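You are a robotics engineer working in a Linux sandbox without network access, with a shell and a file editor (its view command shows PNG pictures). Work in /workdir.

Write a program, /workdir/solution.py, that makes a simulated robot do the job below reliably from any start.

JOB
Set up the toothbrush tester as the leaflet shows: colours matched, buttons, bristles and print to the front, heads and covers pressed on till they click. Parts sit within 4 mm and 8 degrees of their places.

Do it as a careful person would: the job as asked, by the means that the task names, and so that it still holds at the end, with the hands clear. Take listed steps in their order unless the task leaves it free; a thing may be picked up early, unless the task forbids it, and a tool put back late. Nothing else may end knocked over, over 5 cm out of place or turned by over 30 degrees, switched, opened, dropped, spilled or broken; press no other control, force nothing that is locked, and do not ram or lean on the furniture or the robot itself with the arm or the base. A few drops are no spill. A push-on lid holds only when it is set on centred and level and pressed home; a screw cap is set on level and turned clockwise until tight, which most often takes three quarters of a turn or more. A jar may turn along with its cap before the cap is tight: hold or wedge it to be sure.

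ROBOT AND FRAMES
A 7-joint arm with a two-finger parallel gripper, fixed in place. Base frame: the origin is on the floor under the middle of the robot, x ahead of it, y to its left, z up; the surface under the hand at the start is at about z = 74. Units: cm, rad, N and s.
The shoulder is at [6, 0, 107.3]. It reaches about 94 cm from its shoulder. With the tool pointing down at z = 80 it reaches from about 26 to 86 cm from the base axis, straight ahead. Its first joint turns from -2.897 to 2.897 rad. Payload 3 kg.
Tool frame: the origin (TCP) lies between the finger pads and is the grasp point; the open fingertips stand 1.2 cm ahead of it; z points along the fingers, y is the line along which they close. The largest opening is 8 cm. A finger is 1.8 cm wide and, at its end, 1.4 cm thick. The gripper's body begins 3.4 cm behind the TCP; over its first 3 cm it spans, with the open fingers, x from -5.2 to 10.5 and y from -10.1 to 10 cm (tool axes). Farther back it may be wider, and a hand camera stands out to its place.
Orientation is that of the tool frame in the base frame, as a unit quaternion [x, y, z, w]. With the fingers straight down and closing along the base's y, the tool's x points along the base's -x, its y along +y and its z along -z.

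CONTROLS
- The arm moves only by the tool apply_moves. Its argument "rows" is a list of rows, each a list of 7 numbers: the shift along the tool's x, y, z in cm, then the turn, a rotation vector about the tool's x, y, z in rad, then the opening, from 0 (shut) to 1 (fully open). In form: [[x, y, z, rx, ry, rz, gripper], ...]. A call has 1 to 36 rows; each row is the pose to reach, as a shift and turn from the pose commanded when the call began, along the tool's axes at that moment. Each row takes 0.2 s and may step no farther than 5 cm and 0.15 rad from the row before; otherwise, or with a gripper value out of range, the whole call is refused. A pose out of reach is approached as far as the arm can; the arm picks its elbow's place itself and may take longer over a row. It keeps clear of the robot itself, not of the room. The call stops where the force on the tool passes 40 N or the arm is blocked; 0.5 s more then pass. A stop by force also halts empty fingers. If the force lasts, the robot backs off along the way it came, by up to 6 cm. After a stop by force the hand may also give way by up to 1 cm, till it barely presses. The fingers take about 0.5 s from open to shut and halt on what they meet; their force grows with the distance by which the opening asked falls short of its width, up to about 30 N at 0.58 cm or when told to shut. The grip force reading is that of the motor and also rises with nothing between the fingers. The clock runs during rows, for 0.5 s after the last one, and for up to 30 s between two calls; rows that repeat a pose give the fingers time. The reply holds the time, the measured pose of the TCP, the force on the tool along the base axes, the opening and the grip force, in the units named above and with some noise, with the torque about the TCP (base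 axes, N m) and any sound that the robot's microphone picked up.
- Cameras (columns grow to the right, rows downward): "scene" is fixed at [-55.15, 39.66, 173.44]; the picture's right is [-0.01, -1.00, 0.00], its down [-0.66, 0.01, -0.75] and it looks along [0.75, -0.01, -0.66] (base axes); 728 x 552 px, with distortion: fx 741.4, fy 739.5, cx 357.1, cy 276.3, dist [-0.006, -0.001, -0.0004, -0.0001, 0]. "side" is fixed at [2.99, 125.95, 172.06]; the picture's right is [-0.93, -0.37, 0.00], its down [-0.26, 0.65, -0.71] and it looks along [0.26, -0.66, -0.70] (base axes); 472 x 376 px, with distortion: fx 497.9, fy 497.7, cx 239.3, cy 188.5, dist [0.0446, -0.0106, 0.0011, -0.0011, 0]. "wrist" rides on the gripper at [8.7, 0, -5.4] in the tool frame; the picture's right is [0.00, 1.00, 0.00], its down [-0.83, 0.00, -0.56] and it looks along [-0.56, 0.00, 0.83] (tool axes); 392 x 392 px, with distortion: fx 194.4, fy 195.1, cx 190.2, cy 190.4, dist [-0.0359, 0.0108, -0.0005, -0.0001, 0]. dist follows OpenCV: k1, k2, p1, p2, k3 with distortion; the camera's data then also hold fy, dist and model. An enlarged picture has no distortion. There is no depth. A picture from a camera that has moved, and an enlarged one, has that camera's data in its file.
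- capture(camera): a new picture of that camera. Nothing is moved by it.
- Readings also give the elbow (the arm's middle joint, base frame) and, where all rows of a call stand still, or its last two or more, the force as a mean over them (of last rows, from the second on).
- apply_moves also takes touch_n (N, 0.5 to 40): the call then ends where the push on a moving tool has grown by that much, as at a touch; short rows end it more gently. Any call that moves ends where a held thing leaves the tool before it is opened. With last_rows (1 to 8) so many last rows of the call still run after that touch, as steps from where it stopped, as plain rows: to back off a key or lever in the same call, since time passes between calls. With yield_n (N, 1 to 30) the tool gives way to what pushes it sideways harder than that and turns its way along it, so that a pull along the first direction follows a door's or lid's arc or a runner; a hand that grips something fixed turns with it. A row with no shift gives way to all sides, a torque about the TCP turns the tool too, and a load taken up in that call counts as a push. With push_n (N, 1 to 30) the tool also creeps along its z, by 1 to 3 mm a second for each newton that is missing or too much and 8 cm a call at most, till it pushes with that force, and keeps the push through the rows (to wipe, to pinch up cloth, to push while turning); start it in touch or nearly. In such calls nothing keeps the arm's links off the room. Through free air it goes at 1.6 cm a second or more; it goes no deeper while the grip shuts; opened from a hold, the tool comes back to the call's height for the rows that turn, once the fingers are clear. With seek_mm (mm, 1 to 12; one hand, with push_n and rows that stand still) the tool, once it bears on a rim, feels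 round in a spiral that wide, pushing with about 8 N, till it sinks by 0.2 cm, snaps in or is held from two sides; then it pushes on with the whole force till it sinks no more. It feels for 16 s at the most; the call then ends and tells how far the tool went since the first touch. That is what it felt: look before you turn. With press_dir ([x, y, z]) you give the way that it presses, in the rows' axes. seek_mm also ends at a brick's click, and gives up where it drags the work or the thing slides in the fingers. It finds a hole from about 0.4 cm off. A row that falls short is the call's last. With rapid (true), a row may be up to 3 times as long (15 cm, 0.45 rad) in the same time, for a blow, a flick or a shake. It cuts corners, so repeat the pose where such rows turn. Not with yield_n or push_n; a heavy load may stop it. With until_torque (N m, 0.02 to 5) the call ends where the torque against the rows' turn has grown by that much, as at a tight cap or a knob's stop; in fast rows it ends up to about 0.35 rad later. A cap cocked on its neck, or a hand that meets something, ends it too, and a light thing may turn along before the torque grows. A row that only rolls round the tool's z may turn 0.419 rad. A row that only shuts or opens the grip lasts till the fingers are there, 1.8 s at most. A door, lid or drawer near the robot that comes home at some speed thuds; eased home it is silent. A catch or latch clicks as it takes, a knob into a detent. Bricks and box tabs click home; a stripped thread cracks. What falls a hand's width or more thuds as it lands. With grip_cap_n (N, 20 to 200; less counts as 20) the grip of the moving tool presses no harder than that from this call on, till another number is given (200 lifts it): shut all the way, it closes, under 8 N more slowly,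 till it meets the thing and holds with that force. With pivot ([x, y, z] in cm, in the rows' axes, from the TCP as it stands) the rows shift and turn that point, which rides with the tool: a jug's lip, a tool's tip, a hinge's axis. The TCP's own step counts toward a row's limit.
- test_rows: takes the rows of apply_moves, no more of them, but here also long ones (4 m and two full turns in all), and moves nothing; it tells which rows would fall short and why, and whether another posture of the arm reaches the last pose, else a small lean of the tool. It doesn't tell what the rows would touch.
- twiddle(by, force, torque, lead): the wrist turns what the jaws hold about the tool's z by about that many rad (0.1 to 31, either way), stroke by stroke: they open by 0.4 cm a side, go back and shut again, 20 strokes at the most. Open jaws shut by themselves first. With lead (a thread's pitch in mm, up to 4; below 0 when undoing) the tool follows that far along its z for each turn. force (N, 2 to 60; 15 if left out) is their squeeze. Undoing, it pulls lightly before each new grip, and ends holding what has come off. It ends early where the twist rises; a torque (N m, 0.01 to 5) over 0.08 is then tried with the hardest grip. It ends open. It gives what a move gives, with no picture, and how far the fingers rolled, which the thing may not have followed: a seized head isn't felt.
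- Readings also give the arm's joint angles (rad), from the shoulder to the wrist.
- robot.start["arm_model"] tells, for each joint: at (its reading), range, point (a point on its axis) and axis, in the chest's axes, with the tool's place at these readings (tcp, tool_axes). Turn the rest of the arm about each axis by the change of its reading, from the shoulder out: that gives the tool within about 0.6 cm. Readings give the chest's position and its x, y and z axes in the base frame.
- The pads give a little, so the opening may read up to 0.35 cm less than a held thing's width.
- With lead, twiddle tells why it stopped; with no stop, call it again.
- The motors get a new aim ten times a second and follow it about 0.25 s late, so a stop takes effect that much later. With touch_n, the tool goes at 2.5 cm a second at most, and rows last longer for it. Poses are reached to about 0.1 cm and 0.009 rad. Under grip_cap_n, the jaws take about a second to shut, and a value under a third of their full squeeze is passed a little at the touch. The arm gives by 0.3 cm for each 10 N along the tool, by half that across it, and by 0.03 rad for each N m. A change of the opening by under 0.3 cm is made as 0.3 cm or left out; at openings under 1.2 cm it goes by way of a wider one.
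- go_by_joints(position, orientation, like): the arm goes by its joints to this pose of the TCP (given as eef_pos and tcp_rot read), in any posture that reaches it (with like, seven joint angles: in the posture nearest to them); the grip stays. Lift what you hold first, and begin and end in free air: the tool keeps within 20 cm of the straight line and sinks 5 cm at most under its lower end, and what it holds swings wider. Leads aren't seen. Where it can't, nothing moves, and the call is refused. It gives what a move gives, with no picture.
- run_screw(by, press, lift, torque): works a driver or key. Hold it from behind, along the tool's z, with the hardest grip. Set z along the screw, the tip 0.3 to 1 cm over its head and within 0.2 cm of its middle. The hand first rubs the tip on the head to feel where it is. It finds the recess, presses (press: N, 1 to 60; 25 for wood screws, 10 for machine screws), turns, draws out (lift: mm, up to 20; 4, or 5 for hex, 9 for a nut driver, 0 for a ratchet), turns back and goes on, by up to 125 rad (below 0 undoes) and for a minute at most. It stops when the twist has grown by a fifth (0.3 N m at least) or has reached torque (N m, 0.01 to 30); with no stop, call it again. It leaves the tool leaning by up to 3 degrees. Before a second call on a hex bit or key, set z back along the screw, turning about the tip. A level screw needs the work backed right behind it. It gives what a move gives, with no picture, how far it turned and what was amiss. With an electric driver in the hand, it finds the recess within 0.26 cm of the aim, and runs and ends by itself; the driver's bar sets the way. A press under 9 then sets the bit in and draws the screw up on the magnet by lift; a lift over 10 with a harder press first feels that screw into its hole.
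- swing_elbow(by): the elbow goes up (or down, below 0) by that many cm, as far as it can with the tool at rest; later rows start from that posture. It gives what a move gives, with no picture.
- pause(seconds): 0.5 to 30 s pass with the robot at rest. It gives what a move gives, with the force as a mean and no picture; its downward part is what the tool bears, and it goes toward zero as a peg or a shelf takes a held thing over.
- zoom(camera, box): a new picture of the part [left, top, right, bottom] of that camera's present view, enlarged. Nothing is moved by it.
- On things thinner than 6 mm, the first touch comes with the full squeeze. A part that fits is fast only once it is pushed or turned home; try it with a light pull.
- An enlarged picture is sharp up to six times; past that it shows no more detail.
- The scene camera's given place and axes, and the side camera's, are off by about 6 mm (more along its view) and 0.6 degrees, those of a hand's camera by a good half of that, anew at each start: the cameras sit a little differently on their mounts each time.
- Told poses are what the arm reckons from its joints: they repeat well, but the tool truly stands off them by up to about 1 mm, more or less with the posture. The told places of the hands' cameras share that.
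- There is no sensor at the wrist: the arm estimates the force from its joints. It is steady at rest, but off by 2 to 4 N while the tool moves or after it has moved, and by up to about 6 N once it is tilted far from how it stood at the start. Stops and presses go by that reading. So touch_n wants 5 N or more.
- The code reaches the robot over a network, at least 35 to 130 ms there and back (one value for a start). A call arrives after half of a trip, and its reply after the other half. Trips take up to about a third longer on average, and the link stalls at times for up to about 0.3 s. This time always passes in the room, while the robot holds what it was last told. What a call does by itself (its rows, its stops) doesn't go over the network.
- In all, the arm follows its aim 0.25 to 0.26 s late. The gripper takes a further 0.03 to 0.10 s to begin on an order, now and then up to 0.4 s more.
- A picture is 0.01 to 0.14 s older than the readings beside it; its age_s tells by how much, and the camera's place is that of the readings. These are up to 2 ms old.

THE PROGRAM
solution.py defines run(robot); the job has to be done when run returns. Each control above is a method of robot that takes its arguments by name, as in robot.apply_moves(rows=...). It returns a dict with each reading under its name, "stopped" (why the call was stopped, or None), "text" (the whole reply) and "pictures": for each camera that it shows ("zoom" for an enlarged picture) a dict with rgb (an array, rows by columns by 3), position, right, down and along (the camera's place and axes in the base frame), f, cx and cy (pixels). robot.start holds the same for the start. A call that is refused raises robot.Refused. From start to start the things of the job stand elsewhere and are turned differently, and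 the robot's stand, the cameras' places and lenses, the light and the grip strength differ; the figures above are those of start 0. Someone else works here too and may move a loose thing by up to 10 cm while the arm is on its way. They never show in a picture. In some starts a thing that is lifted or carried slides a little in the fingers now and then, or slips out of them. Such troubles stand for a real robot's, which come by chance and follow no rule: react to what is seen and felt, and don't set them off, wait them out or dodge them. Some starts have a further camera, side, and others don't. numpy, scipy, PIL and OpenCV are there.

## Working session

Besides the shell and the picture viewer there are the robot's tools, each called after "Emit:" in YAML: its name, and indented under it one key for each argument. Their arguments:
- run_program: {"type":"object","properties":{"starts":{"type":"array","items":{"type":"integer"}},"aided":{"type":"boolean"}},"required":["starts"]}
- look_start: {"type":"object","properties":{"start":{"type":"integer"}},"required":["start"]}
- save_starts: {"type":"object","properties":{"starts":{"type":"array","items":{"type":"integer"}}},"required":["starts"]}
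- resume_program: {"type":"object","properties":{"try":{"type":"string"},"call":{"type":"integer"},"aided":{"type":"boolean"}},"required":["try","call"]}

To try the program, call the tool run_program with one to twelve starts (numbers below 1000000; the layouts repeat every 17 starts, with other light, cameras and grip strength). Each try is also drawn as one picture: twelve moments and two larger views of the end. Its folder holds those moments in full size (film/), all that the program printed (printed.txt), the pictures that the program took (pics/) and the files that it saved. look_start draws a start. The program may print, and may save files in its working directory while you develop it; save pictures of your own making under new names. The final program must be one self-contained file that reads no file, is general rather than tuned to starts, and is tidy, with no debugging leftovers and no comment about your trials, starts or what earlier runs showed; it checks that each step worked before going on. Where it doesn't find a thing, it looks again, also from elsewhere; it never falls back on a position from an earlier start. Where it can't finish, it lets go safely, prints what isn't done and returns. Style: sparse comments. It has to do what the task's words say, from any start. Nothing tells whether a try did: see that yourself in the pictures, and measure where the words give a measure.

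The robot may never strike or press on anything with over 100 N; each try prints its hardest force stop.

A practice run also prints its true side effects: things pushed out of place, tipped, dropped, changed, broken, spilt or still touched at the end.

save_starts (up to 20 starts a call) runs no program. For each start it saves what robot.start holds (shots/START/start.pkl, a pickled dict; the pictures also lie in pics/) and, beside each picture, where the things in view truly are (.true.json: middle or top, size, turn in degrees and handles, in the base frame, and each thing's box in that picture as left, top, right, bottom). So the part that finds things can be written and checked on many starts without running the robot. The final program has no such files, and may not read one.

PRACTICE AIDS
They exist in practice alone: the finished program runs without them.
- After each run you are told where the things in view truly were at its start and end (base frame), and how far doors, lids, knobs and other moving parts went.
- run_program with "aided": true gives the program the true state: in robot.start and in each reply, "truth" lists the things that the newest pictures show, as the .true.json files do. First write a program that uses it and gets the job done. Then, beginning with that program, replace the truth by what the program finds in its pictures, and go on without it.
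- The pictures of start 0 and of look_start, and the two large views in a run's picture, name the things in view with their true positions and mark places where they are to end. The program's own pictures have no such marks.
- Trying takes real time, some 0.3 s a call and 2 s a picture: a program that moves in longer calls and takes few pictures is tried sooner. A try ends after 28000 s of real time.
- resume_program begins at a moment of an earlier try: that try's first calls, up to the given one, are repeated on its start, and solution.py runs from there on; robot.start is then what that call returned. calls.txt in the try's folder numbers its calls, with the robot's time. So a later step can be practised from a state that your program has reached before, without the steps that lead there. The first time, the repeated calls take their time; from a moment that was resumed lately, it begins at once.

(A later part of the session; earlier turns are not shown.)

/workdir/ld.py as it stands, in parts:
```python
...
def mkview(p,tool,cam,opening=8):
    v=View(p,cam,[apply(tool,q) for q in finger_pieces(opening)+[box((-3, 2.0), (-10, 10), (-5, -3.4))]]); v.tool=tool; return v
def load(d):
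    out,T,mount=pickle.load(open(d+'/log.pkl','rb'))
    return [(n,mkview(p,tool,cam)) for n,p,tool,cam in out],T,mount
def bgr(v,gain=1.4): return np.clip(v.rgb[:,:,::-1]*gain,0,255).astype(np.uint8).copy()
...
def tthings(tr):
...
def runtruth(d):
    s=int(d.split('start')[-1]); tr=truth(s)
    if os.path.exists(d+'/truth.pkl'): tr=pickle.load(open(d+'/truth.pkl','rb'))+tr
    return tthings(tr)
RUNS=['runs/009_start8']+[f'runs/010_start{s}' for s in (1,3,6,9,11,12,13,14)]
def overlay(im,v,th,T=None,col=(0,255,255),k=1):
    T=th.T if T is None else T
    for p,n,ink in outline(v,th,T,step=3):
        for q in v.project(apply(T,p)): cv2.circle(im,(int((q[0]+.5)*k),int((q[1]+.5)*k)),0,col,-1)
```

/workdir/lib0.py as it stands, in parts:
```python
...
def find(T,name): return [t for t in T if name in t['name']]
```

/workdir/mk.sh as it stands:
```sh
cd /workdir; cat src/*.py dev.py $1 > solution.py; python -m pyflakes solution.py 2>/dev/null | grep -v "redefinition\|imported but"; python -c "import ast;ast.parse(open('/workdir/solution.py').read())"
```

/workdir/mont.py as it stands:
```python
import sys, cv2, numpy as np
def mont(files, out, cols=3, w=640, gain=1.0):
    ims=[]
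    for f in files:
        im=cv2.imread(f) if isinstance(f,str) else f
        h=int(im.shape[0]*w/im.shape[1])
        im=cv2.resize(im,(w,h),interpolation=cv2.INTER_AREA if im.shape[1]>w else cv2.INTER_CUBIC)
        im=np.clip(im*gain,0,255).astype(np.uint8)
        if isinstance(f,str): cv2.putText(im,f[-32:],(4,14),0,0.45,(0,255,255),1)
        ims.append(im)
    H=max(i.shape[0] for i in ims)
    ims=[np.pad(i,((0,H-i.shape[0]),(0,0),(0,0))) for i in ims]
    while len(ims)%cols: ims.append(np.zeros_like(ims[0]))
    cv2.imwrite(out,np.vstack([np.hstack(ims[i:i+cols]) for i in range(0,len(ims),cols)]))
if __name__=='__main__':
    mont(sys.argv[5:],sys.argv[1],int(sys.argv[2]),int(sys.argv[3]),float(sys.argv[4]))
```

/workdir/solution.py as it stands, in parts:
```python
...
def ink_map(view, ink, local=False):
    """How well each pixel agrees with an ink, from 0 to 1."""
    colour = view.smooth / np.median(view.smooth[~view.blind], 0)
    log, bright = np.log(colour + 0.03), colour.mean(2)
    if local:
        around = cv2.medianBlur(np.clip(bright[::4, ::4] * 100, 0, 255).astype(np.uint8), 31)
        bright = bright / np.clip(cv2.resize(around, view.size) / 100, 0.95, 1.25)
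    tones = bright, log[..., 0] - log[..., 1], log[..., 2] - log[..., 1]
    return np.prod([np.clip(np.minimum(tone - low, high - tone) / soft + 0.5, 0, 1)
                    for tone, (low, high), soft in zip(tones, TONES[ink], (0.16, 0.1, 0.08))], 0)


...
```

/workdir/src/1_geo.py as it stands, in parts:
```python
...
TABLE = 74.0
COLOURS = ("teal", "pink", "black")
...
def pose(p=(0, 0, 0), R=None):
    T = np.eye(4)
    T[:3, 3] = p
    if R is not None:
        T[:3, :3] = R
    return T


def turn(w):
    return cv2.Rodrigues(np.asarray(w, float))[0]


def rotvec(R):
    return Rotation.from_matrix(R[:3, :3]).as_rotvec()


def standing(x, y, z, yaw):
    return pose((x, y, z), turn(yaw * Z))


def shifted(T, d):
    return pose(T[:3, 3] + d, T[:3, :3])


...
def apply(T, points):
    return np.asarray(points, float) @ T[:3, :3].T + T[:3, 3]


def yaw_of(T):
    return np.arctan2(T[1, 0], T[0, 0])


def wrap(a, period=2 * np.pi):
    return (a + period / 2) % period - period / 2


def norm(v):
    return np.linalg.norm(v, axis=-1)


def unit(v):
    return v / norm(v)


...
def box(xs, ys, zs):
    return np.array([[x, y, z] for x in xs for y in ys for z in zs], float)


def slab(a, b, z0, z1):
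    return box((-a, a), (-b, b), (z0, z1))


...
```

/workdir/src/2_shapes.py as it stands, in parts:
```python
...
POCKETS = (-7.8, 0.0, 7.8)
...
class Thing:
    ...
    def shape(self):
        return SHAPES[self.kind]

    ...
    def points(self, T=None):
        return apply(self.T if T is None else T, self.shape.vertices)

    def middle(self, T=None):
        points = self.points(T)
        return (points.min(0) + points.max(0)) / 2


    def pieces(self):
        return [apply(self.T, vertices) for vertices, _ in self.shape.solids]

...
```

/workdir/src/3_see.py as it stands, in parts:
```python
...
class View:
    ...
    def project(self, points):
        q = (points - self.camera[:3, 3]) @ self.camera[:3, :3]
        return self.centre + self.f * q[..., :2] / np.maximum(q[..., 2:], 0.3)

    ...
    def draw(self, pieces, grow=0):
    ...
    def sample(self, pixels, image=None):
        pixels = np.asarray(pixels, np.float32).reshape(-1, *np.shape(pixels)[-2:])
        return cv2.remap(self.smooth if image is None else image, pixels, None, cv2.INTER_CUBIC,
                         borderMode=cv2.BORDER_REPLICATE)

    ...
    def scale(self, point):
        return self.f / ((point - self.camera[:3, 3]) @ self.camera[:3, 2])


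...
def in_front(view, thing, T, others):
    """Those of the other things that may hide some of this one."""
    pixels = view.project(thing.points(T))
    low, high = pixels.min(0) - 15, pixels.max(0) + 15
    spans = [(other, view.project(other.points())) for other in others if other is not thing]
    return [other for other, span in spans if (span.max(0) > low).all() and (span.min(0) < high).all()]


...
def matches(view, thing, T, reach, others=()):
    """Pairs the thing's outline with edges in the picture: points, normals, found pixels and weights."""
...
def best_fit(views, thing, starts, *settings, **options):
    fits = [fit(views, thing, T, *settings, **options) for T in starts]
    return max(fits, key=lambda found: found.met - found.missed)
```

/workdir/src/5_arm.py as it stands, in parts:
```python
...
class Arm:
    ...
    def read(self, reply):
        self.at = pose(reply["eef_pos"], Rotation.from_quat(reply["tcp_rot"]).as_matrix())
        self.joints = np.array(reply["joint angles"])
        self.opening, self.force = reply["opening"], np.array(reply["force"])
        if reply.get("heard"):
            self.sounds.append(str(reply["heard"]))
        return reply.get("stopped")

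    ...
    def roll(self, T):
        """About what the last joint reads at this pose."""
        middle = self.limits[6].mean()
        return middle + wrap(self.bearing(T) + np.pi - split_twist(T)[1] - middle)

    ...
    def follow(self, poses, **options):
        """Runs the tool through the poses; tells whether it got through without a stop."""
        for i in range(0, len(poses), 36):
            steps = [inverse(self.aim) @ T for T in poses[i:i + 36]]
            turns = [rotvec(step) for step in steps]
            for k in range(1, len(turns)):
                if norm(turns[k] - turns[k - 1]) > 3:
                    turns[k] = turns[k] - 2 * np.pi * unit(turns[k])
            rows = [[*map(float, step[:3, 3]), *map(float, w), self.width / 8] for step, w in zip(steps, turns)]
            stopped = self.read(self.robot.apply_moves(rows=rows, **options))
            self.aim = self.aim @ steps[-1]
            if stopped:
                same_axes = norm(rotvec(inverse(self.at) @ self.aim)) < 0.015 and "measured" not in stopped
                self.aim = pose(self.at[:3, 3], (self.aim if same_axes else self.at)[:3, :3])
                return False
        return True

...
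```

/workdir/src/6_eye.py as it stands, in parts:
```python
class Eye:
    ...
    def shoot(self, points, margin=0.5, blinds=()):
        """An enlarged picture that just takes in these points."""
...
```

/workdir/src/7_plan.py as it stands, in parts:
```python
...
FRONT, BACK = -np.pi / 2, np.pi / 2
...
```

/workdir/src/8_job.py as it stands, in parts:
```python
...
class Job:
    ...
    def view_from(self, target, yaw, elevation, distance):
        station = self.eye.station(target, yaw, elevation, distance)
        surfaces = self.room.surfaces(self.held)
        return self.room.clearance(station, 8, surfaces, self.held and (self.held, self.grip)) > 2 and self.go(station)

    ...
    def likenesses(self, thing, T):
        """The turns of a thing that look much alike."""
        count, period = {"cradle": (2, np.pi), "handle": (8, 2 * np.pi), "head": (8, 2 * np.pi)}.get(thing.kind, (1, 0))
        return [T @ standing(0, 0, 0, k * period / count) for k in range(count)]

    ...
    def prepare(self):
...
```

Emit:
run_program:
  starts: [0]
  aided: true

```text
start 0: the program ran to its end; ended at 180 s after 83 calls; force stops 0; side effects: tb cradle1 is still touched; picture: runs/011_start0/film.png
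truly, at the start (base frame, cm): brush cradle middle [19.9, 72.7, 75.6], turned 100.0 degrees; teal toothbrush handle middle [16.9, 53.7, 82.0], turned -41.0 degrees; brush cradle middle [27.2, 28.5, 75.6], turned -135.0 degrees; pink toothbrush handle middle [21.6, 49.6, 82.0], turned -41.0 degrees; brush cradle middle [14.1, 39.4, 75.6], turned -120.0 degrees; black toothbrush handle middle [12.2, 57.8, 82.0], turned -41.0 degrees; back card middle [68.6, 30.7, 81.4], turned -39.0 degrees; teal brush head middle [58.0, 12.2, 78.7], turned -44.0 degrees; teal head cover middle [49.8, 9.8, 75.0], turned 73.0 degrees; pink brush head middle [50.0, 19.8, 78.7], turned -44.0 degrees; pink head cover middle [62.7, 8.3, 75.0], turned -60.0 degrees; black brush head middle [54.0, 16.0, 78.7], turned -44.0 degrees; black head cover middle [36.6, 16.0, 75.0], turned -72.0 degrees; head holder middle [54.1, 16.1, 75.3], turned -44.0 degrees; tester plinth middle [40.0, 40.0, 75.5], turned -45.0 degrees; poster holder middle [68.6, 30.7, 75.3], turned -39.0 degrees
truly, at the end (base frame, cm): brush cradle middle [33.6, 44.6, 77.9], turned 135.0 degrees; teal toothbrush handle middle [16.9, 53.7, 82.0], turned -41.0 degrees; brush cradle middle [39.1, 39.2, 79.0], turned 135.0 degrees; pink toothbrush handle middle [21.6, 49.6, 82.0], turned -41.0 degrees; brush cradle middle [14.1, 39.4, 75.6], turned -120.0 degrees; black toothbrush handle middle [12.2, 57.8, 82.0], turned -41.0 degrees; back card middle [68.6, 30.7, 81.4], turned -39.0 degrees; teal brush head middle [58.0, 12.2, 78.7], turned -44.0 degrees; teal head cover middle [49.8, 9.8, 75.0], turned 73.0 degrees; pink brush head middle [50.0, 19.8, 78.7], turned -44.0 degrees; pink head cover middle [62.7, 8.3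, 75.0], turned -60.0 degrees; black brush head middle [54.0, 16.0, 78.7], turned -44.0 degrees; black head cover middle [36.6, 16.0, 75.0], turned -72.0 degrees; tester plinth middle [40.0, 40.0, 75.5], turned -45.0 degrees; handle holder middle [16.9, 53.7, 75.7], turned -41.0 degrees; head holder middle [54.1, 16.1, 75.3], turned -44.0 degrees
```

```bash
cd /workdir; cat runs/011_start0/out.txt | cut -c1-220
```

```text
  seek plinth err [ 0.07 -0.1  -0.  ] yaw 0.1 tilt 0.0/0 share 0.89 v0
  seek leaflet [66.56 60.   87.25] share 0.91 v5
  calibrate 0.26 [ 0.39 -0.04  0.23] [-0.25 -0.1   0.38] err [-0.07 -0.1  -0.09] yaw -0.3 tilt 0.0/0 
  seek leaflet [66.61 59.65 87.25] share 0.96 v5
  seek card err [ 0.06 -0.23  0.  ] yaw -0.1 tilt 0.0/0 share 0.57 v5
  seek poster holder [68.49 30.44 75.3 ] share 1.00 v5
  seek pink handle err [-0.01  0.05  0.  ] yaw -4.3 tilt 0.0/0 share 0.61 v5
  seek handle holder err [ 0.08 -0.15 -0.  ] yaw -0.2 tilt 0.0/0 share 0.95 v5
  seek teal handle err [ 0.04 -0.15  0.  ] yaw 23.4 tilt 0.0/0 share 0.69 v5
  seek black handle err [ 0.13 -0.1   0.  ] yaw 23.8 tilt 0.0/0 share 0.52 v5
  seek pink head err [ 0.04 -0.09 -0.05] yaw -0.6 tilt 0.0/0 share 0.89 v5
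  seek head holder err [-0.12 -0.17 -0.7 ] yaw 0.3 tilt 0.0/0 share 0.99 v5
  seek teal head err [-7.98 -2.4  -0.05] yaw -164.6 tilt 0.0/0 share 0.47 v5
  seek black head err [-0.07 -0.03 -0.05] yaw 14.4 tilt 0.0/0 share 0.77 v5
  seek cradle err [ 0.12 -0.09 -0.  ] yaw 1.2 tilt 0.0/0 share 0.68 v5
  seek cradle err [-0.04 -0.05 -0.  ] yaw -1.2 tilt 0.0/0 share 0.51 v5
  seek cradle None share 0.20 v5
  seek pink cover None share 0.32 v5
  seek teal cover None share 0.12 v5
  seek black cover err [-0.06 -0.14  0.05] yaw 25.2 tilt 0.0/0 share 0.62 v5
  seek leaflet [66.63 59.69 87.25] share 0.92 v22
  seek card err [ 0.11 -0.26  0.  ] yaw -0.0 tilt 0.0/0 share 0.89 v22
  seek poster holder [68.47 30.45 75.3 ] share 0.98 v22
  seek pink handle err [0.02 0.07 0.  ] yaw 176.6 tilt 0.0/0 share 0.74 v22
  seek handle holder [16.18 54.29 75.7 ] share 0.67 v22
  seek teal handle err [ 0.05 -0.09  0.  ] yaw 19.8 tilt 0.0/0 share 0.65 v22
  seek black handle err [ 0.19 -0.11 -0.  ] yaw 161.5 tilt 0.0/0 share 0.67 v22
  seek pink head err [-0.   -0.12 -0.05] yaw -1.6 tilt 0.0/0 share 0.68 v22
  seek head holder [53.96 15.96 74.6 ] share 0.87 v22
  seek teal head err [-0.08 -0.09 -0.05] yaw 15.9 tilt 0.0/0 share 0.70 v22
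  seek black head err [-0.09 -0.05 -0.05] yaw 14.6 tilt 0.0/0 share 0.61 v22
  seek cradle err [ 0.13 -0.11 -0.  ] yaw 0.5 tilt 0.0/0 share 0.69 v22
  seek cradle err [ 0.01  0.   -0.  ] yaw 0.5 tilt 0.0/0 share 0.62 v22
  seek cradle err [ 0.02  0.04 -0.  ] yaw 0.3 tilt 0.0/0 share 0.54 v22
  seek pink cover err [-0.02 -0.01  0.05] yaw 15.7 tilt 0.0/0 share 0.50 v22
  seek teal cover err [-0.18  0.02  0.05] yaw -26.7 tilt 0.0/0 share 0.65 v22
  seek black cover err [ 0.01 -0.11  0.05] yaw 22.3 tilt 0.0/0 share 0.70 v22
TAKE cradle call 49 t 101.5
  sight cradle True err [ 0.01  0.04 -0.  ] yaw -0.6 tilt 0.0/0 share 0.68 v23
   [53] {'touch_n': 9} z 76.2 F [0.0, -2.9, 0.4] op 6.01 None 
  held True slip [-0.01  0.04  0.08] [-0.17  0.61 -0.19] err [ 0.03  0.05 -0.13] yaw 0.1 tilt 0.4/0 share 0.86 v24
  grasp [0.  0.  2.2] yaw -90 lean 0.00 opening 3.92 share 0.86 v24
MOUNT cradle call 56 t 141.0
  held True slip [-0.    0.04  0.07] [-0.15  0.82 -0.12] err [-0.01  0.09 -0.04] yaw -0.4 tilt 0.3/0 share 0.77 v25
  sight plinth True err [-0.1  -0.07 -0.09] yaw -0.6 tilt 0.0/0 share 0.91 v26
  held True slip [-0.01  0.04  0.07] [-0.19  0.98 -0.02] err [-0.01  0.07 -0.06] yaw -0.5 tilt 0.1/1 share 0.83 v27
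  sight plinth True err [-0.08 -0.07 -0.09] yaw -0.8 tilt 0.0/0 share 0.72 v28
   [64] {'touch_n': 11} z 78.5 F [-0.6, -0.8, 0.5] op 3.92 stopped in row 14: the force on the tool changed by as much as was asked; the commanded po 
  short 0.02 F [-0.6 -0.8  0.5] 
  sight cradle True err [-0.05  0.05 -0.09] yaw -0.8 tilt 0.1/0 share 1.00 v29
TAKE cradle call 68 t 157.6
  sight cradle True err [-0.05 -0.   -0.  ] yaw -0.2 tilt 0.0/0 share 0.74 v30
   [72] {'touch_n': 9} z 76.2 F [0.1, -1.8, 0.7] op 6.05 None 
  held True slip [-0.33  0.04  0.48] [ 0.15 -5.68  0.04] err [-0.3   0.3  -0.47] yaw -0.4 tilt 5.7/0 share 0.74 v31
  grasp [0.  0.  2.2] yaw -90 lean 0.00 opening 3.92 share 0.74 v31
MOUNT cradle call 75 t 171.2
  held True slip [0.02 0.04 0.07] [ 0.05  0.58 -0.01] err [-0.03  0.09 -0.07] yaw -0.6 tilt 6.8/6 share 0.82 v32
  sight plinth True err [-0.07 -0.08 -0.09] yaw -0.4 tilt 0.0/0 share 0.84 v33
  held True slip [0.02 0.04 0.07] [ 0.01  0.61 -0.03] err [-0.05  0.07 -0.07] yaw -0.5 tilt 0.0/1 share 0.85 v34
  sight plinth True err [-0.03  0.01 -0.09] yaw -0.3 tilt 0.0/0 share 0.86 v35
Traceback (most recent call last):
  File "solution.py", line 1144, in run
    try: (globals().get('experiment') or _run)(R())
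         ~~~~~~~~~~~~~~~~~~~~~~~~~~~~~~~~~~~~~^^^^^
  File "solution.py", line 1152, in experiment
    j.take(part); j.mount(part)
                  ~~~~~~~^^^^^^
  File "solution.py", line 1130, in g
    n=len(S['fits']); r=f(self,*a,**k)
                        ~^^^^^^^^^^^^^
  File "solution.py", line 1041, in mount
    arm.trim(self.tool_at(part, -0.4), 0.12, touch_n=11)
    ~~~~~~~~^^^^^^^^^^^^^^^^^^^^^^^^^^^^^^^^^^^^^^^^^^^^
  File "solution.py", line 586, in trim
    return self.follow(self.line(self.aim, target, step) + [target], **options)
           ~~~~~~~~~~~^^^^^^^^^^^^^^^^^^^^^^^^^^^^^^^^^^^^^^^^^^^^^^^^^^^^^^^^^
  File "solution.py", line 560, in follow
    stopped = self.read(self.robot.apply_moves(rows=rows, **options))
                        ~~~~~~~~~~~~~~~~~~~~~~^^^^^^^^^^^^^^^^^^^^^^
  File "solution.py", line 1098, in g
    r=f(**k); S['n']+=1; S['t']=r.get('time_s',S['t'])
Refused: row 1 steps farther than a row can; nothing moved
END calls 82 t 180.1 done 1
```

```bash
cd /workdir; cat >> ld.py <<'E'

def load2(d):
    V,F,mount=pickle.load(open(d+'/log.pkl','rb')); out=[]
    for i,p in enumerate(V):
        v=mkview(p,p['tool'],p['tool']@mount,p['opening']); v.truth=p['truth']; v.at=p['at']; v.id=i; v.call=p['call']; v.opening=p['opening']; out.append(v)
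    return out,F,mount
def others_of(f): return [Thing(k,i,T) for k,i,T in f['others']]
def show(v,th,T,others=(),k=1,crop=False,gain=1.3,reach=2.5):
    im=bgr(v,gain); sc=in_front(v,th,T,others); p,n,found,clear=matches(v,th,T,reach,sc); px=v.project(apply(T,p)); o=np.zeros(2)
    if crop:
        q=v.project(th.points(T)); c=(q.min(0)+q.max(0))/2; h=int(np.ptp(q,axis=0).max()/2+8); o=(c-h).astype(int)
        im=cv2.warpAffine(im,np.float32([[1,0,-o[0]],[0,1,-o[1]]]),(2*h,2*h)); k=392/(2*h)
    im=cv2.resize(im,None,fx=k,fy=k,interpolation=cv2.INTER_CUBIC); s=v.scale(th.middle(T))
    for q,f,nn,c in zip(px,found,n,clear):
        ok=c>.3 and abs((f-q)@nn)<1+.012*s
        cv2.circle(im,tuple(((q-o+.5)*k).astype(int)),1,(0,255,255) if ok else (0,0,255),-1)
    cv2.putText(im,f'v{v.id}',(3,12),0,.4,(0,255,0),1)
    return im
def lastfit(F,vid,kind=None):
    c=[f for f in F if f['views']==[vid] and kind in (None,f['kind'])]; return max(c,key=lambda f:f['share'])
E
cat > sf.py <<'E'
from ld import *
import sys
V,F,m=load2(glob.glob('runs/'+sys.argv[1]+'*')[0]); ims=[]
for a in sys.argv[2:]:
    i=int(a)
    try: f=lastfit(F,i); ims.append(show(V[i],Thing(f['kind'],f['ink']),f['T'],others_of(f)))
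    except ValueError: ims.append(bgr(V[i],1.2))
mont(ims,'v/a.png',min(4,len(ims)),392 if len(ims)<4 else 340)
E
cat > t2.py <<'E'
from ld import *
V,F,m=load2('runs/011_start0'); ims=[]
for i in range(1,6):
    v=V[i]; im=bgr(v,1.2)
    for t in tthings([t for k,c,t in V[3].truth+V[1].truth+V[5].truth]): overlay(im,v,t)
    ims.append(im)
for i in (23,26,31): f=lastfit(F,i); ims.append(show(V[i],Thing(f['kind'],f['ink']),f['T'],others_of(f)))
mont(ims,'v/a.png',4,392)
E
python t2.py
```

```text
(no output)
```

View /workdir/v/a.png

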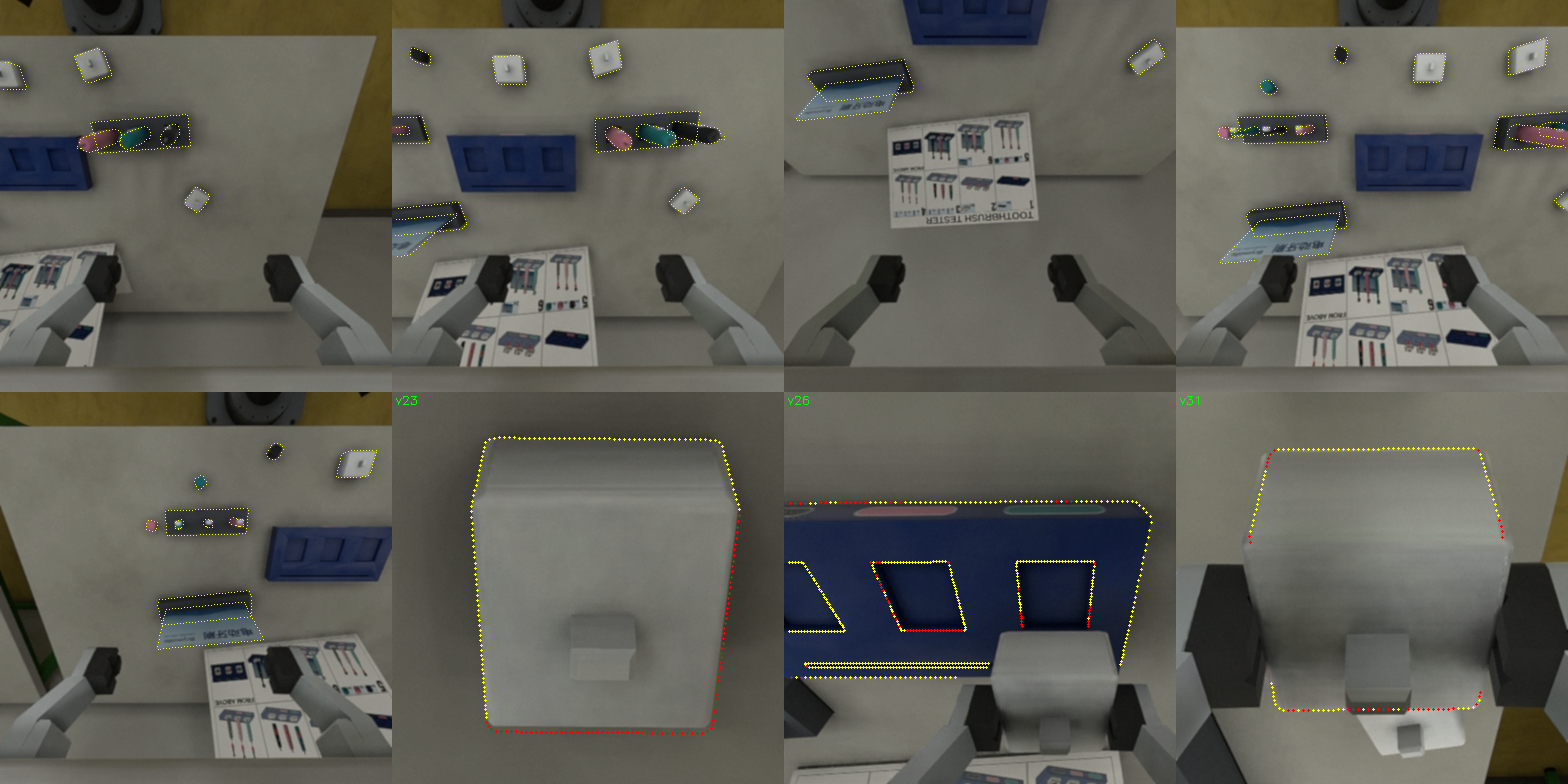

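```bash
cd /workdir; python - <<'E'
s=open('src/5_arm.py').read()
s=s.replace("self.aim = self.aim @ steps[-1]","self.aim = pose(poses[i:i + 36][-1][:3, 3], turn(rotvec(poses[i:i + 36][-1])))")
open('src/5_arm.py','w').write(s)
E
cat > x2.py <<'E'
def experiment(robot):
    j=Job(robot); j.prepare(); e=j.eye; front=yaw_of(j.plinth.T)+FRONT; idx={}
    def shots(t,L,pts=None):
        for az,el,d in L:
            P=t.points() if pts is None else pts
            try:
                if j.view_from((P.min(0)+P.max(0))/2,az,el,d): v=e.shoot(P,0.4); idx.setdefault((t.kind,t.ink),[t.T,[]])[1].append(v.id)
            except Trouble as x: print(x)
    c=min(j.parts['cradle'],key=lambda c:abs(norm(c.T[:2,3])-45)); y=yaw_of(c.T); y=front+wrap(y-front,np.pi/2)
    shots(c,[(y,1.5,14),(y,1.0,14),(y,.7,14),(y+.8,1.0,14),(y-1.57,1.0,14),(y-1.57,.75,14),(y-.8,.8,14),(y+1.57,1.0,15)])
    for c in j.parts['cover'][:2]:
        y=yaw_of(c.T); y=front+wrap(y-front,np.pi/2)
        shots(c,[(y,1.5,13),(y,1.0,13),(y,.72,14),(y+.8,1.0,13),(y-.8,.8,14),(y-1.57,1.0,14)])
    for h in j.parts['head'][:2]: shots(h,[(front,1.5,15),(front,1.0,15),(front,.7,16),(front+.8,.9,16),(front-.8,.8,16),(front-1.5,1.1,17)])
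    for h in j.parts['handle'][:2]:
        shots(h,[(front,1.0,22),(front,.65,22),(front+.8,.8,22),(front-.8,.8,22)])
        shots(h,[(front,1.0,13),(front,.6,14),(front+.8,.8,14),(front-1.4,1.0,14)],apply(h.T,slab(1.4,1.4,11,14.8)))
    p=j.plinth
    for u in (-7.8,7.8): shots(p,[(front,1.57,15),(front,1.0,15)],apply(p.T,slab(3,3,3,3)+(u,-1.2,0)))
    for u in (-10,10): shots(p,[(front,1.57,14),(front,1.2,14),(front+1.57*np.sign(u),1.2,14)],apply(p.T,slab(1.5,1.5,3,3)+(u,4.6,0)))
    k=j.parts['card'][0]; shots(k,[(front,.9,30),(front+3.1,1.25,30),(front+2.2,1.1,30),(front+1.2,1.0,28),(front-1.2,1.0,28)])
    pickle.dump(idx,open('idx.pkl','wb')); print({k:v[1] for k,v in idx.items()})
E
sh mk.sh x2.py
```

```text
(no output)
```

Emit:
run_program:
  starts: [8]
  aided: true

```text
start 8: the program ran to its end; ended at 54 s after 27 calls; force stops 0; side effects: none; picture: runs/012_start8/film.png
truly, at the start (base frame, cm): brush cradle middle [28.8, 40.4, 75.6], turned -111.0 degrees; teal toothbrush handle middle [22.8, 66.7, 82.0], turned -24.0 degrees; brush cradle middle [7.1, 66.7, 75.6], turned 52.0 degrees; pink toothbrush handle middle [28.5, 64.2, 82.0], turned -24.0 degrees; brush cradle middle [33.3, 83.9, 75.6], turned -123.0 degrees; black toothbrush handle middle [17.1, 69.2, 82.0], turned -24.0 degrees; back card middle [67.2, 30.0, 81.4], turned -63.0 degrees; teal brush head middle [57.5, 22.8, 78.7], turned -37.0 degrees; teal head cover middle [40.6, 19.5, 75.0], turned -27.0 degrees; pink brush head middle [48.7, 29.5, 78.7], turned -37.0 degrees; pink head cover middle [46.5, 12.7, 75.0], turned -163.0 degrees; black brush head middle [53.1, 26.1, 78.7], turned -37.0 degrees; black head cover middle [43.9, 24.6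, 75.0], turned -67.0 degrees; tester plinth middle [40.0, 47.0, 75.5], turned -45.0 degrees; head holder middle [53.1, 26.2, 75.3], turned -37.0 degrees; poster holder middle [67.2, 30.0, 75.3], turned -63.0 degrees
truly, at the end (base frame, cm): brush cradle middle [28.8, 40.4, 75.6], turned -111.0 degrees; teal toothbrush handle middle [22.8, 66.7, 82.0], turned -24.0 degrees; brush cradle middle [7.1, 66.7, 75.6], turned 52.0 degrees; pink toothbrush handle middle [28.5, 64.2, 82.0], turned -24.0 degrees; brush cradle middle [33.3, 83.9, 75.6], turned -123.0 degrees; black toothbrush handle middle [17.1, 69.2, 82.0], turned -24.0 degrees; back card middle [67.2, 30.0, 81.4], turned -63.0 degrees; teal brush head middle [57.5, 22.8, 78.7], turned -37.0 degrees; teal head cover middle [40.6, 19.5, 75.0], turned -27.0 degrees; pink brush head middle [48.7, 29.5, 78.7], turned -37.0 degrees; pink head cover middle [46.5, 12.7, 75.0], turned -163.0 degrees; black brush head middle [53.1, 26.1, 78.7], turned -37.0 degrees; black head cover middle [43.9, 24.6, 75.0], turned -67.0 degrees; tester plinth middle [40.0, 47.0, 75.5], turned -45.0 degrees; handle holder middle [22.8, 66.7, 75.7], turned -24.0 degrees; head holder middle [53.1, 26.2, 75.3], turned -37.0 degrees
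```

```bash
cd /workdir; cat runs/012*/out.txt | cut -c1-420 | tail -42
```

```text
  seek plinth err [-1.66  1.73 -0.  ] yaw -0.5 tilt 0.0/0 share 0.57 v0
  seek leaflet [59.49 68.83 87.25] share 0.73 v5
  calibrate 0.33 [-0.15  0.18 -0.05] [ 0.4  -0.14  0.16] err [-2.79  2.78 -0.05] yaw -0.7 tilt 0.0/0 
Traceback (most recent call last):
  File "solution.py", line 1144, in run
    try: (globals().get('experiment') or _run)(R())
         ~~~~~~~~~~~~~~~~~~~~~~~~~~~~~~~~~~~~~^^^^^
  File "solution.py", line 1150, in experiment
    j=Job(robot); j.prepare(); e=j.eye; front=yaw_of(j.plinth.T)+FRONT; idx={}
                  ~~~~~~~~~^^
  File "solution.py", line 941, in prepare
    raise Trouble("the labels could not be read")
<run_path>.Trouble: the labels could not be read
END calls 27 t 54.0 done 0
```

```bash
cd /workdir; cat > src/4_find.py <<'E'

# ---------------------------------------------------------------- finding things

# Bounds of brightness, log(red / green) and log(blue / green), all relative to the table.
TONES = {
    "teal": ((0.15, 1.4), (-9, -0.45), (-0.1, 0.32)),
    "pink": ((0.35, 2.0), (0.22, 9), (0.05, 0.4)),
    "blue": ((0.15, 1.0), (-9, 0.0), (0.36, 9)),
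    "sky": ((0.6, 2.0), (-0.7, -0.09), (0.08, 0.45)),
    "white": ((1.2, 9), (-0.11, 0.09), (-0.07, 0.16)),
    "black": ((-9, 0.43), (-0.3, 0.2), (-0.03, 0.3)),
    "grey": ((0.15, 0.7), (-0.22, 0.12), (0.04, 0.28)),
    "table": ((0.62, 1.35), (-0.12, 0.12), (-0.1, 0.11)),
}


def ink_map(view, ink, local=False):
    """How well each pixel agrees with an ink, from 0 to 1."""
    colour = view.smooth / np.median(view.smooth[~view.blind], 0)
    log, bright = np.log(colour + 0.03), colour.mean(2)
    if local:
        around = cv2.medianBlur(np.clip(bright[::4, ::4] * 100, 0, 255).astype(np.uint8), 15)
        bright = bright / np.clip(cv2.resize(around, view.size) / 100, 0.92, 1.25)
    tones = bright, log[..., 0] - log[..., 1], log[..., 2] - log[..., 1]
    return np.prod([np.clip(np.minimum(tone - low, high - tone) / soft + 0.5, 0, 1)
                    for tone, (low, high), soft in zip(tones, TONES[ink], (0.16, 0.1, 0.08))], 0)


def probes(thing, rest):
    """Points that show the thing's ink from above, and points just round it, for a thing at that pose."""
    if thing.kind == "leaflet":
        board = rest @ pose(R=np.c_[X, Y, Z + 0.53 * Y])
        around = box((-23, 23), (0,), (1, 8, 16, 24)), box((-16, -5, 5, 16), (0,), (-2, 28))
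        return apply(board, box(np.linspace(-20, 20, 8), (0,), np.linspace(1, 25.5, 6))), apply(board, np.vstack(around))
    body = thing.shape.solids[0][0] if thing.kind == "cradle" else np.vstack([v for v, ink in thing.shape.solids if not ink])
    middle, half = (body.max(0) + body.min(0)) / 2, np.ptp(body, axis=0) / 2
    counts = np.clip(half + 0.25, 1, 6).astype(int)
    steps = [np.linspace(-1, 1, n) * max(0.55 * h, h - 0.9) * (n > 1) for h, n in zip(half, counts)]
    inner, body = apply(rest, box(*steps) + middle), apply(rest, body)
    top = body[:, 2].max()
    inner[:, 2] += (top - inner[:, 2]) * (0.6 if top < TABLE + 4 else 0.15)
    corners = cv2.boxPoints(cv2.minAreaRect(body[:, :2].astype(np.float32)))
    outer = []
    for a, b in zip(corners, np.roll(corners, 1, 0)):
        away = unit((a + b) / 2 - corners.mean(0)) * (0.8 + 0.3 * min(top - TABLE, 3))
        outer += [(*(a + t * (b - a) + away), inner[:, 2].mean()) for t in (0.15, 0.5, 0.85)]
    return inner, np.array(outer)


def patch(centre, radius, step):
    span = np.arange(-radius, radius + 0.01, step)
    return box(centre[0] + span, centre[1] + span, (0,))


def search(views, thing, rests, spots, others):
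    """Tries the thing at all spots, resting in each of the given ways; gives the best pose and its score."""
    known = [(other, piece) for other in others for piece in other.pieces()]
    alike = [piece for other, piece in known if other.kind == "leaflet" or other.ink == thing.ink
             or (thing.ink == "black" and other.ink == "grey" and other.kind != thing.kind + " holder")]
    inks, rings = [], []
    for view in views:
        ink = ring = np.where(view.draw(alike, grow=3), 0.15, ink_map(view, thing.ink, thing.kind == "cradle"))
        if thing.kind in ("cradle", "cover"):
            ring = np.maximum(ink, (1 - ink_map(view, "table")) * ~view.draw([piece for _, piece in known], grow=3))
        inks.append(np.dstack([ink * ~view.blind, ~view.blind]).astype(np.float32))
        rings.append(np.dstack([ring * ~view.blind, ~view.blind]).astype(np.float32))

    def inked(places, points, images):
        total = 0
        for view, image in zip(views, images):
            pixels = view.project(places[:, None] + points).astype(np.float32)
            total += np.vstack([cv2.remap(image, part, None, cv2.INTER_LINEAR).mean(1)
                                for part in np.array_split(pixels, len(pixels) // 30000 + 1)])
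        return total[:, 0] / (total[:, 1] + 0.2 * (min(len(views), 5) - total[:, 1]).clip(0))

    level = probes(thing, rests[0])[0].mean(0) * Z
    spots = spots[inked(spots, level[None], [cv2.dilate(image, np.ones((13, 13))) for image in inks]) > 0.3]
    best = None, 0.0
    for rest in rests if len(spots) else ():
        inner, outer = probes(thing, rest)
        places = spots - inner.mean(0) * (1, 1, 0)
        score = inked(places, inner, inks) - inked(places, outer, rings)
        if score.max() > best[1]:
            ties = places[(score > score.max() - 0.03) & (norm(places - places[score.argmax()]) < 3)]
            best = shifted(rest, ties.mean(0)), score.max()
    return best


# ---------------------------------------------------------------- what stands where

STORED = {"handle": 0.6, "head": 1.2, "card": 0.4}      # height of a part's foot in its holder
SOCKETS = {"handle": (-6.2, 0, 6.2), "head": (-5.5, 0, 5.5), "card": (0,)}
FLAT = (1.5, 1.5, 0, 0, 0, 0.2)


def likenesses(thing, T):
    """The turns of a thing that look much alike."""
    count, period = {"cradle": (2, np.pi), "cover": (2, np.pi / 2), "handle": (8, 2 * np.pi),
                     "head": (8, 2 * np.pi)}.get(thing.kind, (1, 0))
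    return [T @ standing(0, 0, 0, k * period / count) for k in range(count)]


class Table:
    """The things of the job, and where they were last seen."""

    def __init__(self):
        self.plinth, self.leaflet = Thing("plinth", "blue"), Thing("leaflet", "white")
        self.holders = {kind: Thing(name + " holder", "grey")
                        for kind, name in (("handle", "handle"), ("head", "head"), ("card", "poster"))}
        self.parts = [Thing("cradle", "white") for _ in POCKETS]
        self.parts += [Thing(kind, ink) for kind in ("handle", "head", "cover") for ink in COLOURS]
        self.parts.append(Thing("card", "sky"))

    def known(self, *but):
        things = self.plinth, self.leaflet, *self.holders.values(), *self.parts
        return [thing for thing in things if thing.T is not None and thing not in but]

    def seek(self, views, thing, centre, radius):
        """Looks for an upright thing round a centre; notes its pose if it is there."""
        large = np.ptp(thing.shape.vertices[:, 0]) > 10
        count, period = {"handle": (1, np.pi), "head": (1, np.pi), "cover": (1, np.pi),
                         "cradle": (8, np.pi)}.get(thing.kind, (22, np.pi))
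        yaws = np.arctan2(centre[1], centre[0]) - np.pi / 2 + wrap(np.arange(count) * period / count, period)
        rests = [standing(0, 0, TABLE + STORED.get(thing.kind, 0), yaw) for yaw in yaws]
        T, score = search(views, thing, rests, patch(centre, radius, 1.0 if large else 0.45), self.known(thing))
        thing.T = None
        if score > (0.6 if thing.kind == "cover" else 0.33):
            starts = likenesses(thing, T)[:2 if thing.kind in ("cradle", "cover") else 1]
            slack = FLAT[:5] + (0 if thing.kind in ("handle", "head") else 0.2,)
            found = best_fit(views, thing, starts, slack, 3 if large else 0.7, self.known())
            thing.T = found.T if found.share > 0.45 else None if large else T
        return thing.T is not None

    def seek_stored(self, views, part):
        """Looks for a part in the sockets of its holder."""
        holder = self.holders[part.kind]
        if holder.T is None:
            return False
        sockets = apply(holder.T, box(SOCKETS[part.kind], (0,), (0,))) * (1, 1, 0)
        rest = pose((0, 0, TABLE + STORED[part.kind]), holder.T[:3, :3])
        T, score = search(views, part, [rest], sockets + apply(rest, probes(part, np.eye(4))[0]).mean(0) * (1, 1, 0),
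                          self.known(part))
        part.T = T if score > 0.25 else None
        return part.T is not None

    def take_stock(self, views, held=None):
        """Finds the leaflet, the holders and the loose parts; gives the parts that it could not find."""
        centre = self.plinth.T[:3, 3]
        loose = [part for part in self.parts if not part.done and part is not held]
        for part in loose:
            part.T = None
        self.seek(views, self.leaflet, centre, 60)
        for kind in ("card", "handle", "cradle", "cover", "head"):
            parts = sorted((part for part in loose if part.kind == kind), key=lambda part: part.ink != "pink")
            holder = self.holders.get(kind)
            if holder and holder.T is not None:
                self.seek(views, holder, holder.T[:3, 3], 14)
            elif holder and parts and self.seek(views, parts[0], centre, 65):
                self.seek(views, holder, parts[0].T[:3, 3], 8)
            for part in parts:
                if kind not in ("handle", "head") or not self.seek_stored(views, part):
                    self.seek(views, part, centre, 65)
        return [part for part in loose if part.T is None]

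    def read_labels(self, view):
        """Gives each part its place, by the colours of the labels on the plinth's front."""
        spots = [view.project(apply(self.plinth.T, box(u + np.linspace(-1.5, 1.5, 7), (-6,), (1.3, 1.5, 1.7))))
                 for u in POCKETS]
        labels = np.log([np.median(view.sample(pixels)[0], 0) + 3 for pixels in spots])
        redness = labels[:, 0] - labels[:, 1]
        teal, black, pink = np.argsort(redness)
        if min(redness[pink] - redness[black], redness[black] - redness[teal]) < 0.2:
            return False
        for k, pocket in enumerate((teal, pink, black)):
            cradle, handle, head, cover = self.parts[k:12:3]
            cradle.base, cradle.seat = self.plinth, (POCKETS[pocket], -1.2, 2.3)
            handle.base, handle.seat = cradle, (0, 0, 2.2)
            head.base, head.seat = handle, (0, 0, 13.0)
            cover.base, cover.seat = head, (0, -0.3, 5.1)
        self.parts[-1].base, self.parts[-1].seat = self.plinth, (0, 4.6, 1.0)
        return True
E
cat > ts.py <<'E'
from ld import *
import time,sys
def sets():
    for d in RUNS:
        L,T,m=load(d); yield d,[v for n,v in L if n in('first',)],[v for n,v in L if n in('survey','leaf')],T,runtruth(d)
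    for d in ['runs/011_start0','runs/012_start8']+sys.argv[1:]:
        V,F,m=load2(d); th=tthings([t for v in V[:12] for k,i,t in v.truth]); T=[t for t in th if t.kind=='plinth'][0].T
        n=[i for i,v in enumerate(V) if v.f>200][0]
        yield d,V[:1],V[n-5:n],T,th
S0=search; sc=[0]
def search(*a):
    r=S0(*a); sc.append(r[1]); a[1].score=r[1]; return r
for d,V0,V,T,th in sets():
    t0=time.time(); tb=Table(); tb.seek(V0,tb.plinth,T[:3,3]+(5,-7,0),45); o=[f'plinth {sc[-1]:.2f}/{norm(tb.plinth.T[:2,3]-T[:2,3]):.1f}' if tb.plinth.T is not None else 'NOPLINTH']; tb.plinth.T=T
    miss=tb.take_stock(V)
    for t in [tb.leaflet,*tb.holders.values(),*tb.parts]:
        cc=[x for x in th if x.kind==t.kind and x.ink==t.ink]
        if t.T is None: o.append(f'**{t.name} NONE {t.score:.2f}**'); continue
        if not cc: continue
        c=min(cc,key=lambda x:norm(x.T[:2,3]-t.T[:2,3])); e=norm(c.T[:2,3]-t.T[:2,3]); y=np.degrees(wrap(yaw_of(t.T)-yaw_of(c.T),{'cradle':np.pi,'cover':np.pi/2}.get(t.kind,2*np.pi)))
        o.append(f'{t.ink[0]}{t.kind[:3]}:{t.score:.2f}'+(f'**{e:.1f}**' if e>.45 else '')+(f'({y:.0f}d)' if abs(y)>6 else ''))
    print(d[-7:],f'{time.time()-t0:.0f}s',*o)
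E
python ts.py
```

```text
Traceback (most recent call last):
  File "/workdir/ts.py", line 21, in <module>
    o.append(f'{t.ink[0]}{t.kind[:3]}:{t.score:.2f}'+(f'**{e:.1f}**' if e>.45 else '')+(f'({y:.0f}d)' if abs(y)>6 else ''))
                                       ^^^^^^^
AttributeError: 'Thing' object has no attribute 'score'
```

```bash
cd /workdir; sed -i 's/^for d,V0,V,T,th in sets():/import ld; ld.search=search\n&/' ts.py; sed -i '/^STORED = /d;/^FLAT = /d' src/8_job.py; python ts.py
```

```text
Traceback (most recent call last):
  File "/workdir/ts.py", line 19, in <module>
    if t.T is None: o.append(f'**{t.name} NONE {t.score:.2f}**'); continue
                                                ^^^^^^^
AttributeError: 'Thing' object has no attribute 'score'
```

```bash
cd /workdir; sed -i 's/^import ld; ld.search=search/import ld; ld.search=search; Thing.score=-1/' ts.py; python ts.py
```

```text
_start8 5s plinth 1.00/0.1 ghea:0.86 **poster holder NONE -1.00** wcra:0.95 wcra:0.90(16d) wcra:0.77 than:0.68 phan:0.65 bhan:0.56 thea:0.53 phea:0.81 bhea:0.55 tcov:0.88(-12d) pcov:0.77(33d) bcov:0.88(27d) **card NONE 0.33**
_start1 5s plinth 1.00/0.1 wlea:0.51 ghan:0.58 ghea:0.79 gpos:0.65 wcra:0.91 wcra:0.88 wcra:0.77 than:0.50 phan:0.68 bhan:0.43 thea:0.51 phea:0.85 bhea:0.63 tcov:0.77 pcov:0.77(-13d) bcov:0.88 scar:0.37
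_start3 4s plinth 0.98/0.1 wlea:0.49 ghan:0.57 ghea:0.87 gpos:0.59 wcra:0.96 wcra:0.95 wcra:0.88 than:0.69 phan:0.70 bhan:0.47 thea:0.30 phea:0.77 bhea:0.33 tcov:0.77 pcov:0.77(-15d) bcov:0.88(-17d) scar:0.49
_start6 5s plinth 1.00/0.1 wlea:0.50 ghan:0.57 ghea:0.83 gpos:0.65 wcra:0.88 wcra:0.88 wcra:0.77 than:0.68 phan:0.77 bhan:0.58 thea:0.58 phea:0.56 bhea:0.48 tcov:0.95(-9d) pcov:0.77(10d) bcov:0.88(-19d) scar:0.50
_start9 4s plinth 1.00/0.1 wlea:0.48 ghan:0.55 ghea:0.88 **poster holder NONE -1.00** wcra:0.95 wcra:0.88 wcra:0.77 than:0.83 phan:0.78 bhan:0.63 thea:0.54 phea:0.72 bhea:0.40 tcov:0.88(12d) pcov:0.95(19d) bcov:0.88(10d) **card NONE 0.33**
start11 5s plinth 1.00/0.1 wlea:0.47 ghan:0.69 ghea:0.80 **poster holder NONE -1.00** wcra:0.93 wcra:0.88 wcra:0.77 than:0.57 phan:0.59 bhan:0.46 thea:0.32 phea:0.66 bhea:0.36 tcov:0.77(17d) pcov:0.77(14d) bcov:0.94(-11d) **card NONE 0.34**
start12 4s plinth 1.00/0.1 wlea:0.55 ghan:0.54 ghea:0.83 gpos:0.65 wcra:0.88 wcra:0.88 wcra:0.77 than:0.81 phan:0.79 bhan:0.62 thea:0.34**1.2** phea:0.60 bhea:0.29 tcov:0.77(-16d) pcov:0.88 bcov:0.95(15d) scar:0.53
start13 5s plinth 1.00/0.1 wlea:0.50 ghan:0.60 ghea:0.74 gpos:0.66 wcra:0.94 wcra:0.77 wcra:0.76 than:0.68 phan:0.64 bhan:0.52 thea:0.47 phea:0.78 bhea:0.40 tcov:0.88(-17d) pcov:0.77 bcov:0.88(14d) scar:0.35
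start14 4s plinth 1.00/0.1 wlea:0.45 ghan:0.55 ghea:0.82 gpos:0.64 wcra:0.98 wcra:0.98 wcra:0.81 than:0.75 phan:0.78 bhan:0.55 thea:0.37 phea:0.72 bhea:0.45 tcov:0.77(21d) pcov:0.77 bcov:0.88(-18d) scar:0.42
_start0 4s plinth 1.00/0.3 wlea:0.57 ghan:0.50 ghea:0.78 gpos:0.63 wcra:0.92 wcra:0.90 wcra:0.87 than:0.67 phan:0.77 bhan:0.57 thea:0.33 phea:0.62 bhea:0.52 tcov:0.77(16d) pcov:0.73(15d) bcov:0.88(-17d) scar:0.37
_start8 4s plinth 0.99/0.2 wlea:0.57 ghan:0.63 ghea:0.82 **poster holder NONE -1.00** wcra:0.95 wcra:0.94(15d) wcra:0.77 than:0.73 phan:0.66 bhan:0.59 thea:0.33 phea:0.54 bhea:0.46**1.0** tcov:0.77(-13d) pcov:0.77(-12d) bcov:0.88(26d) **card NONE 0.32**
```

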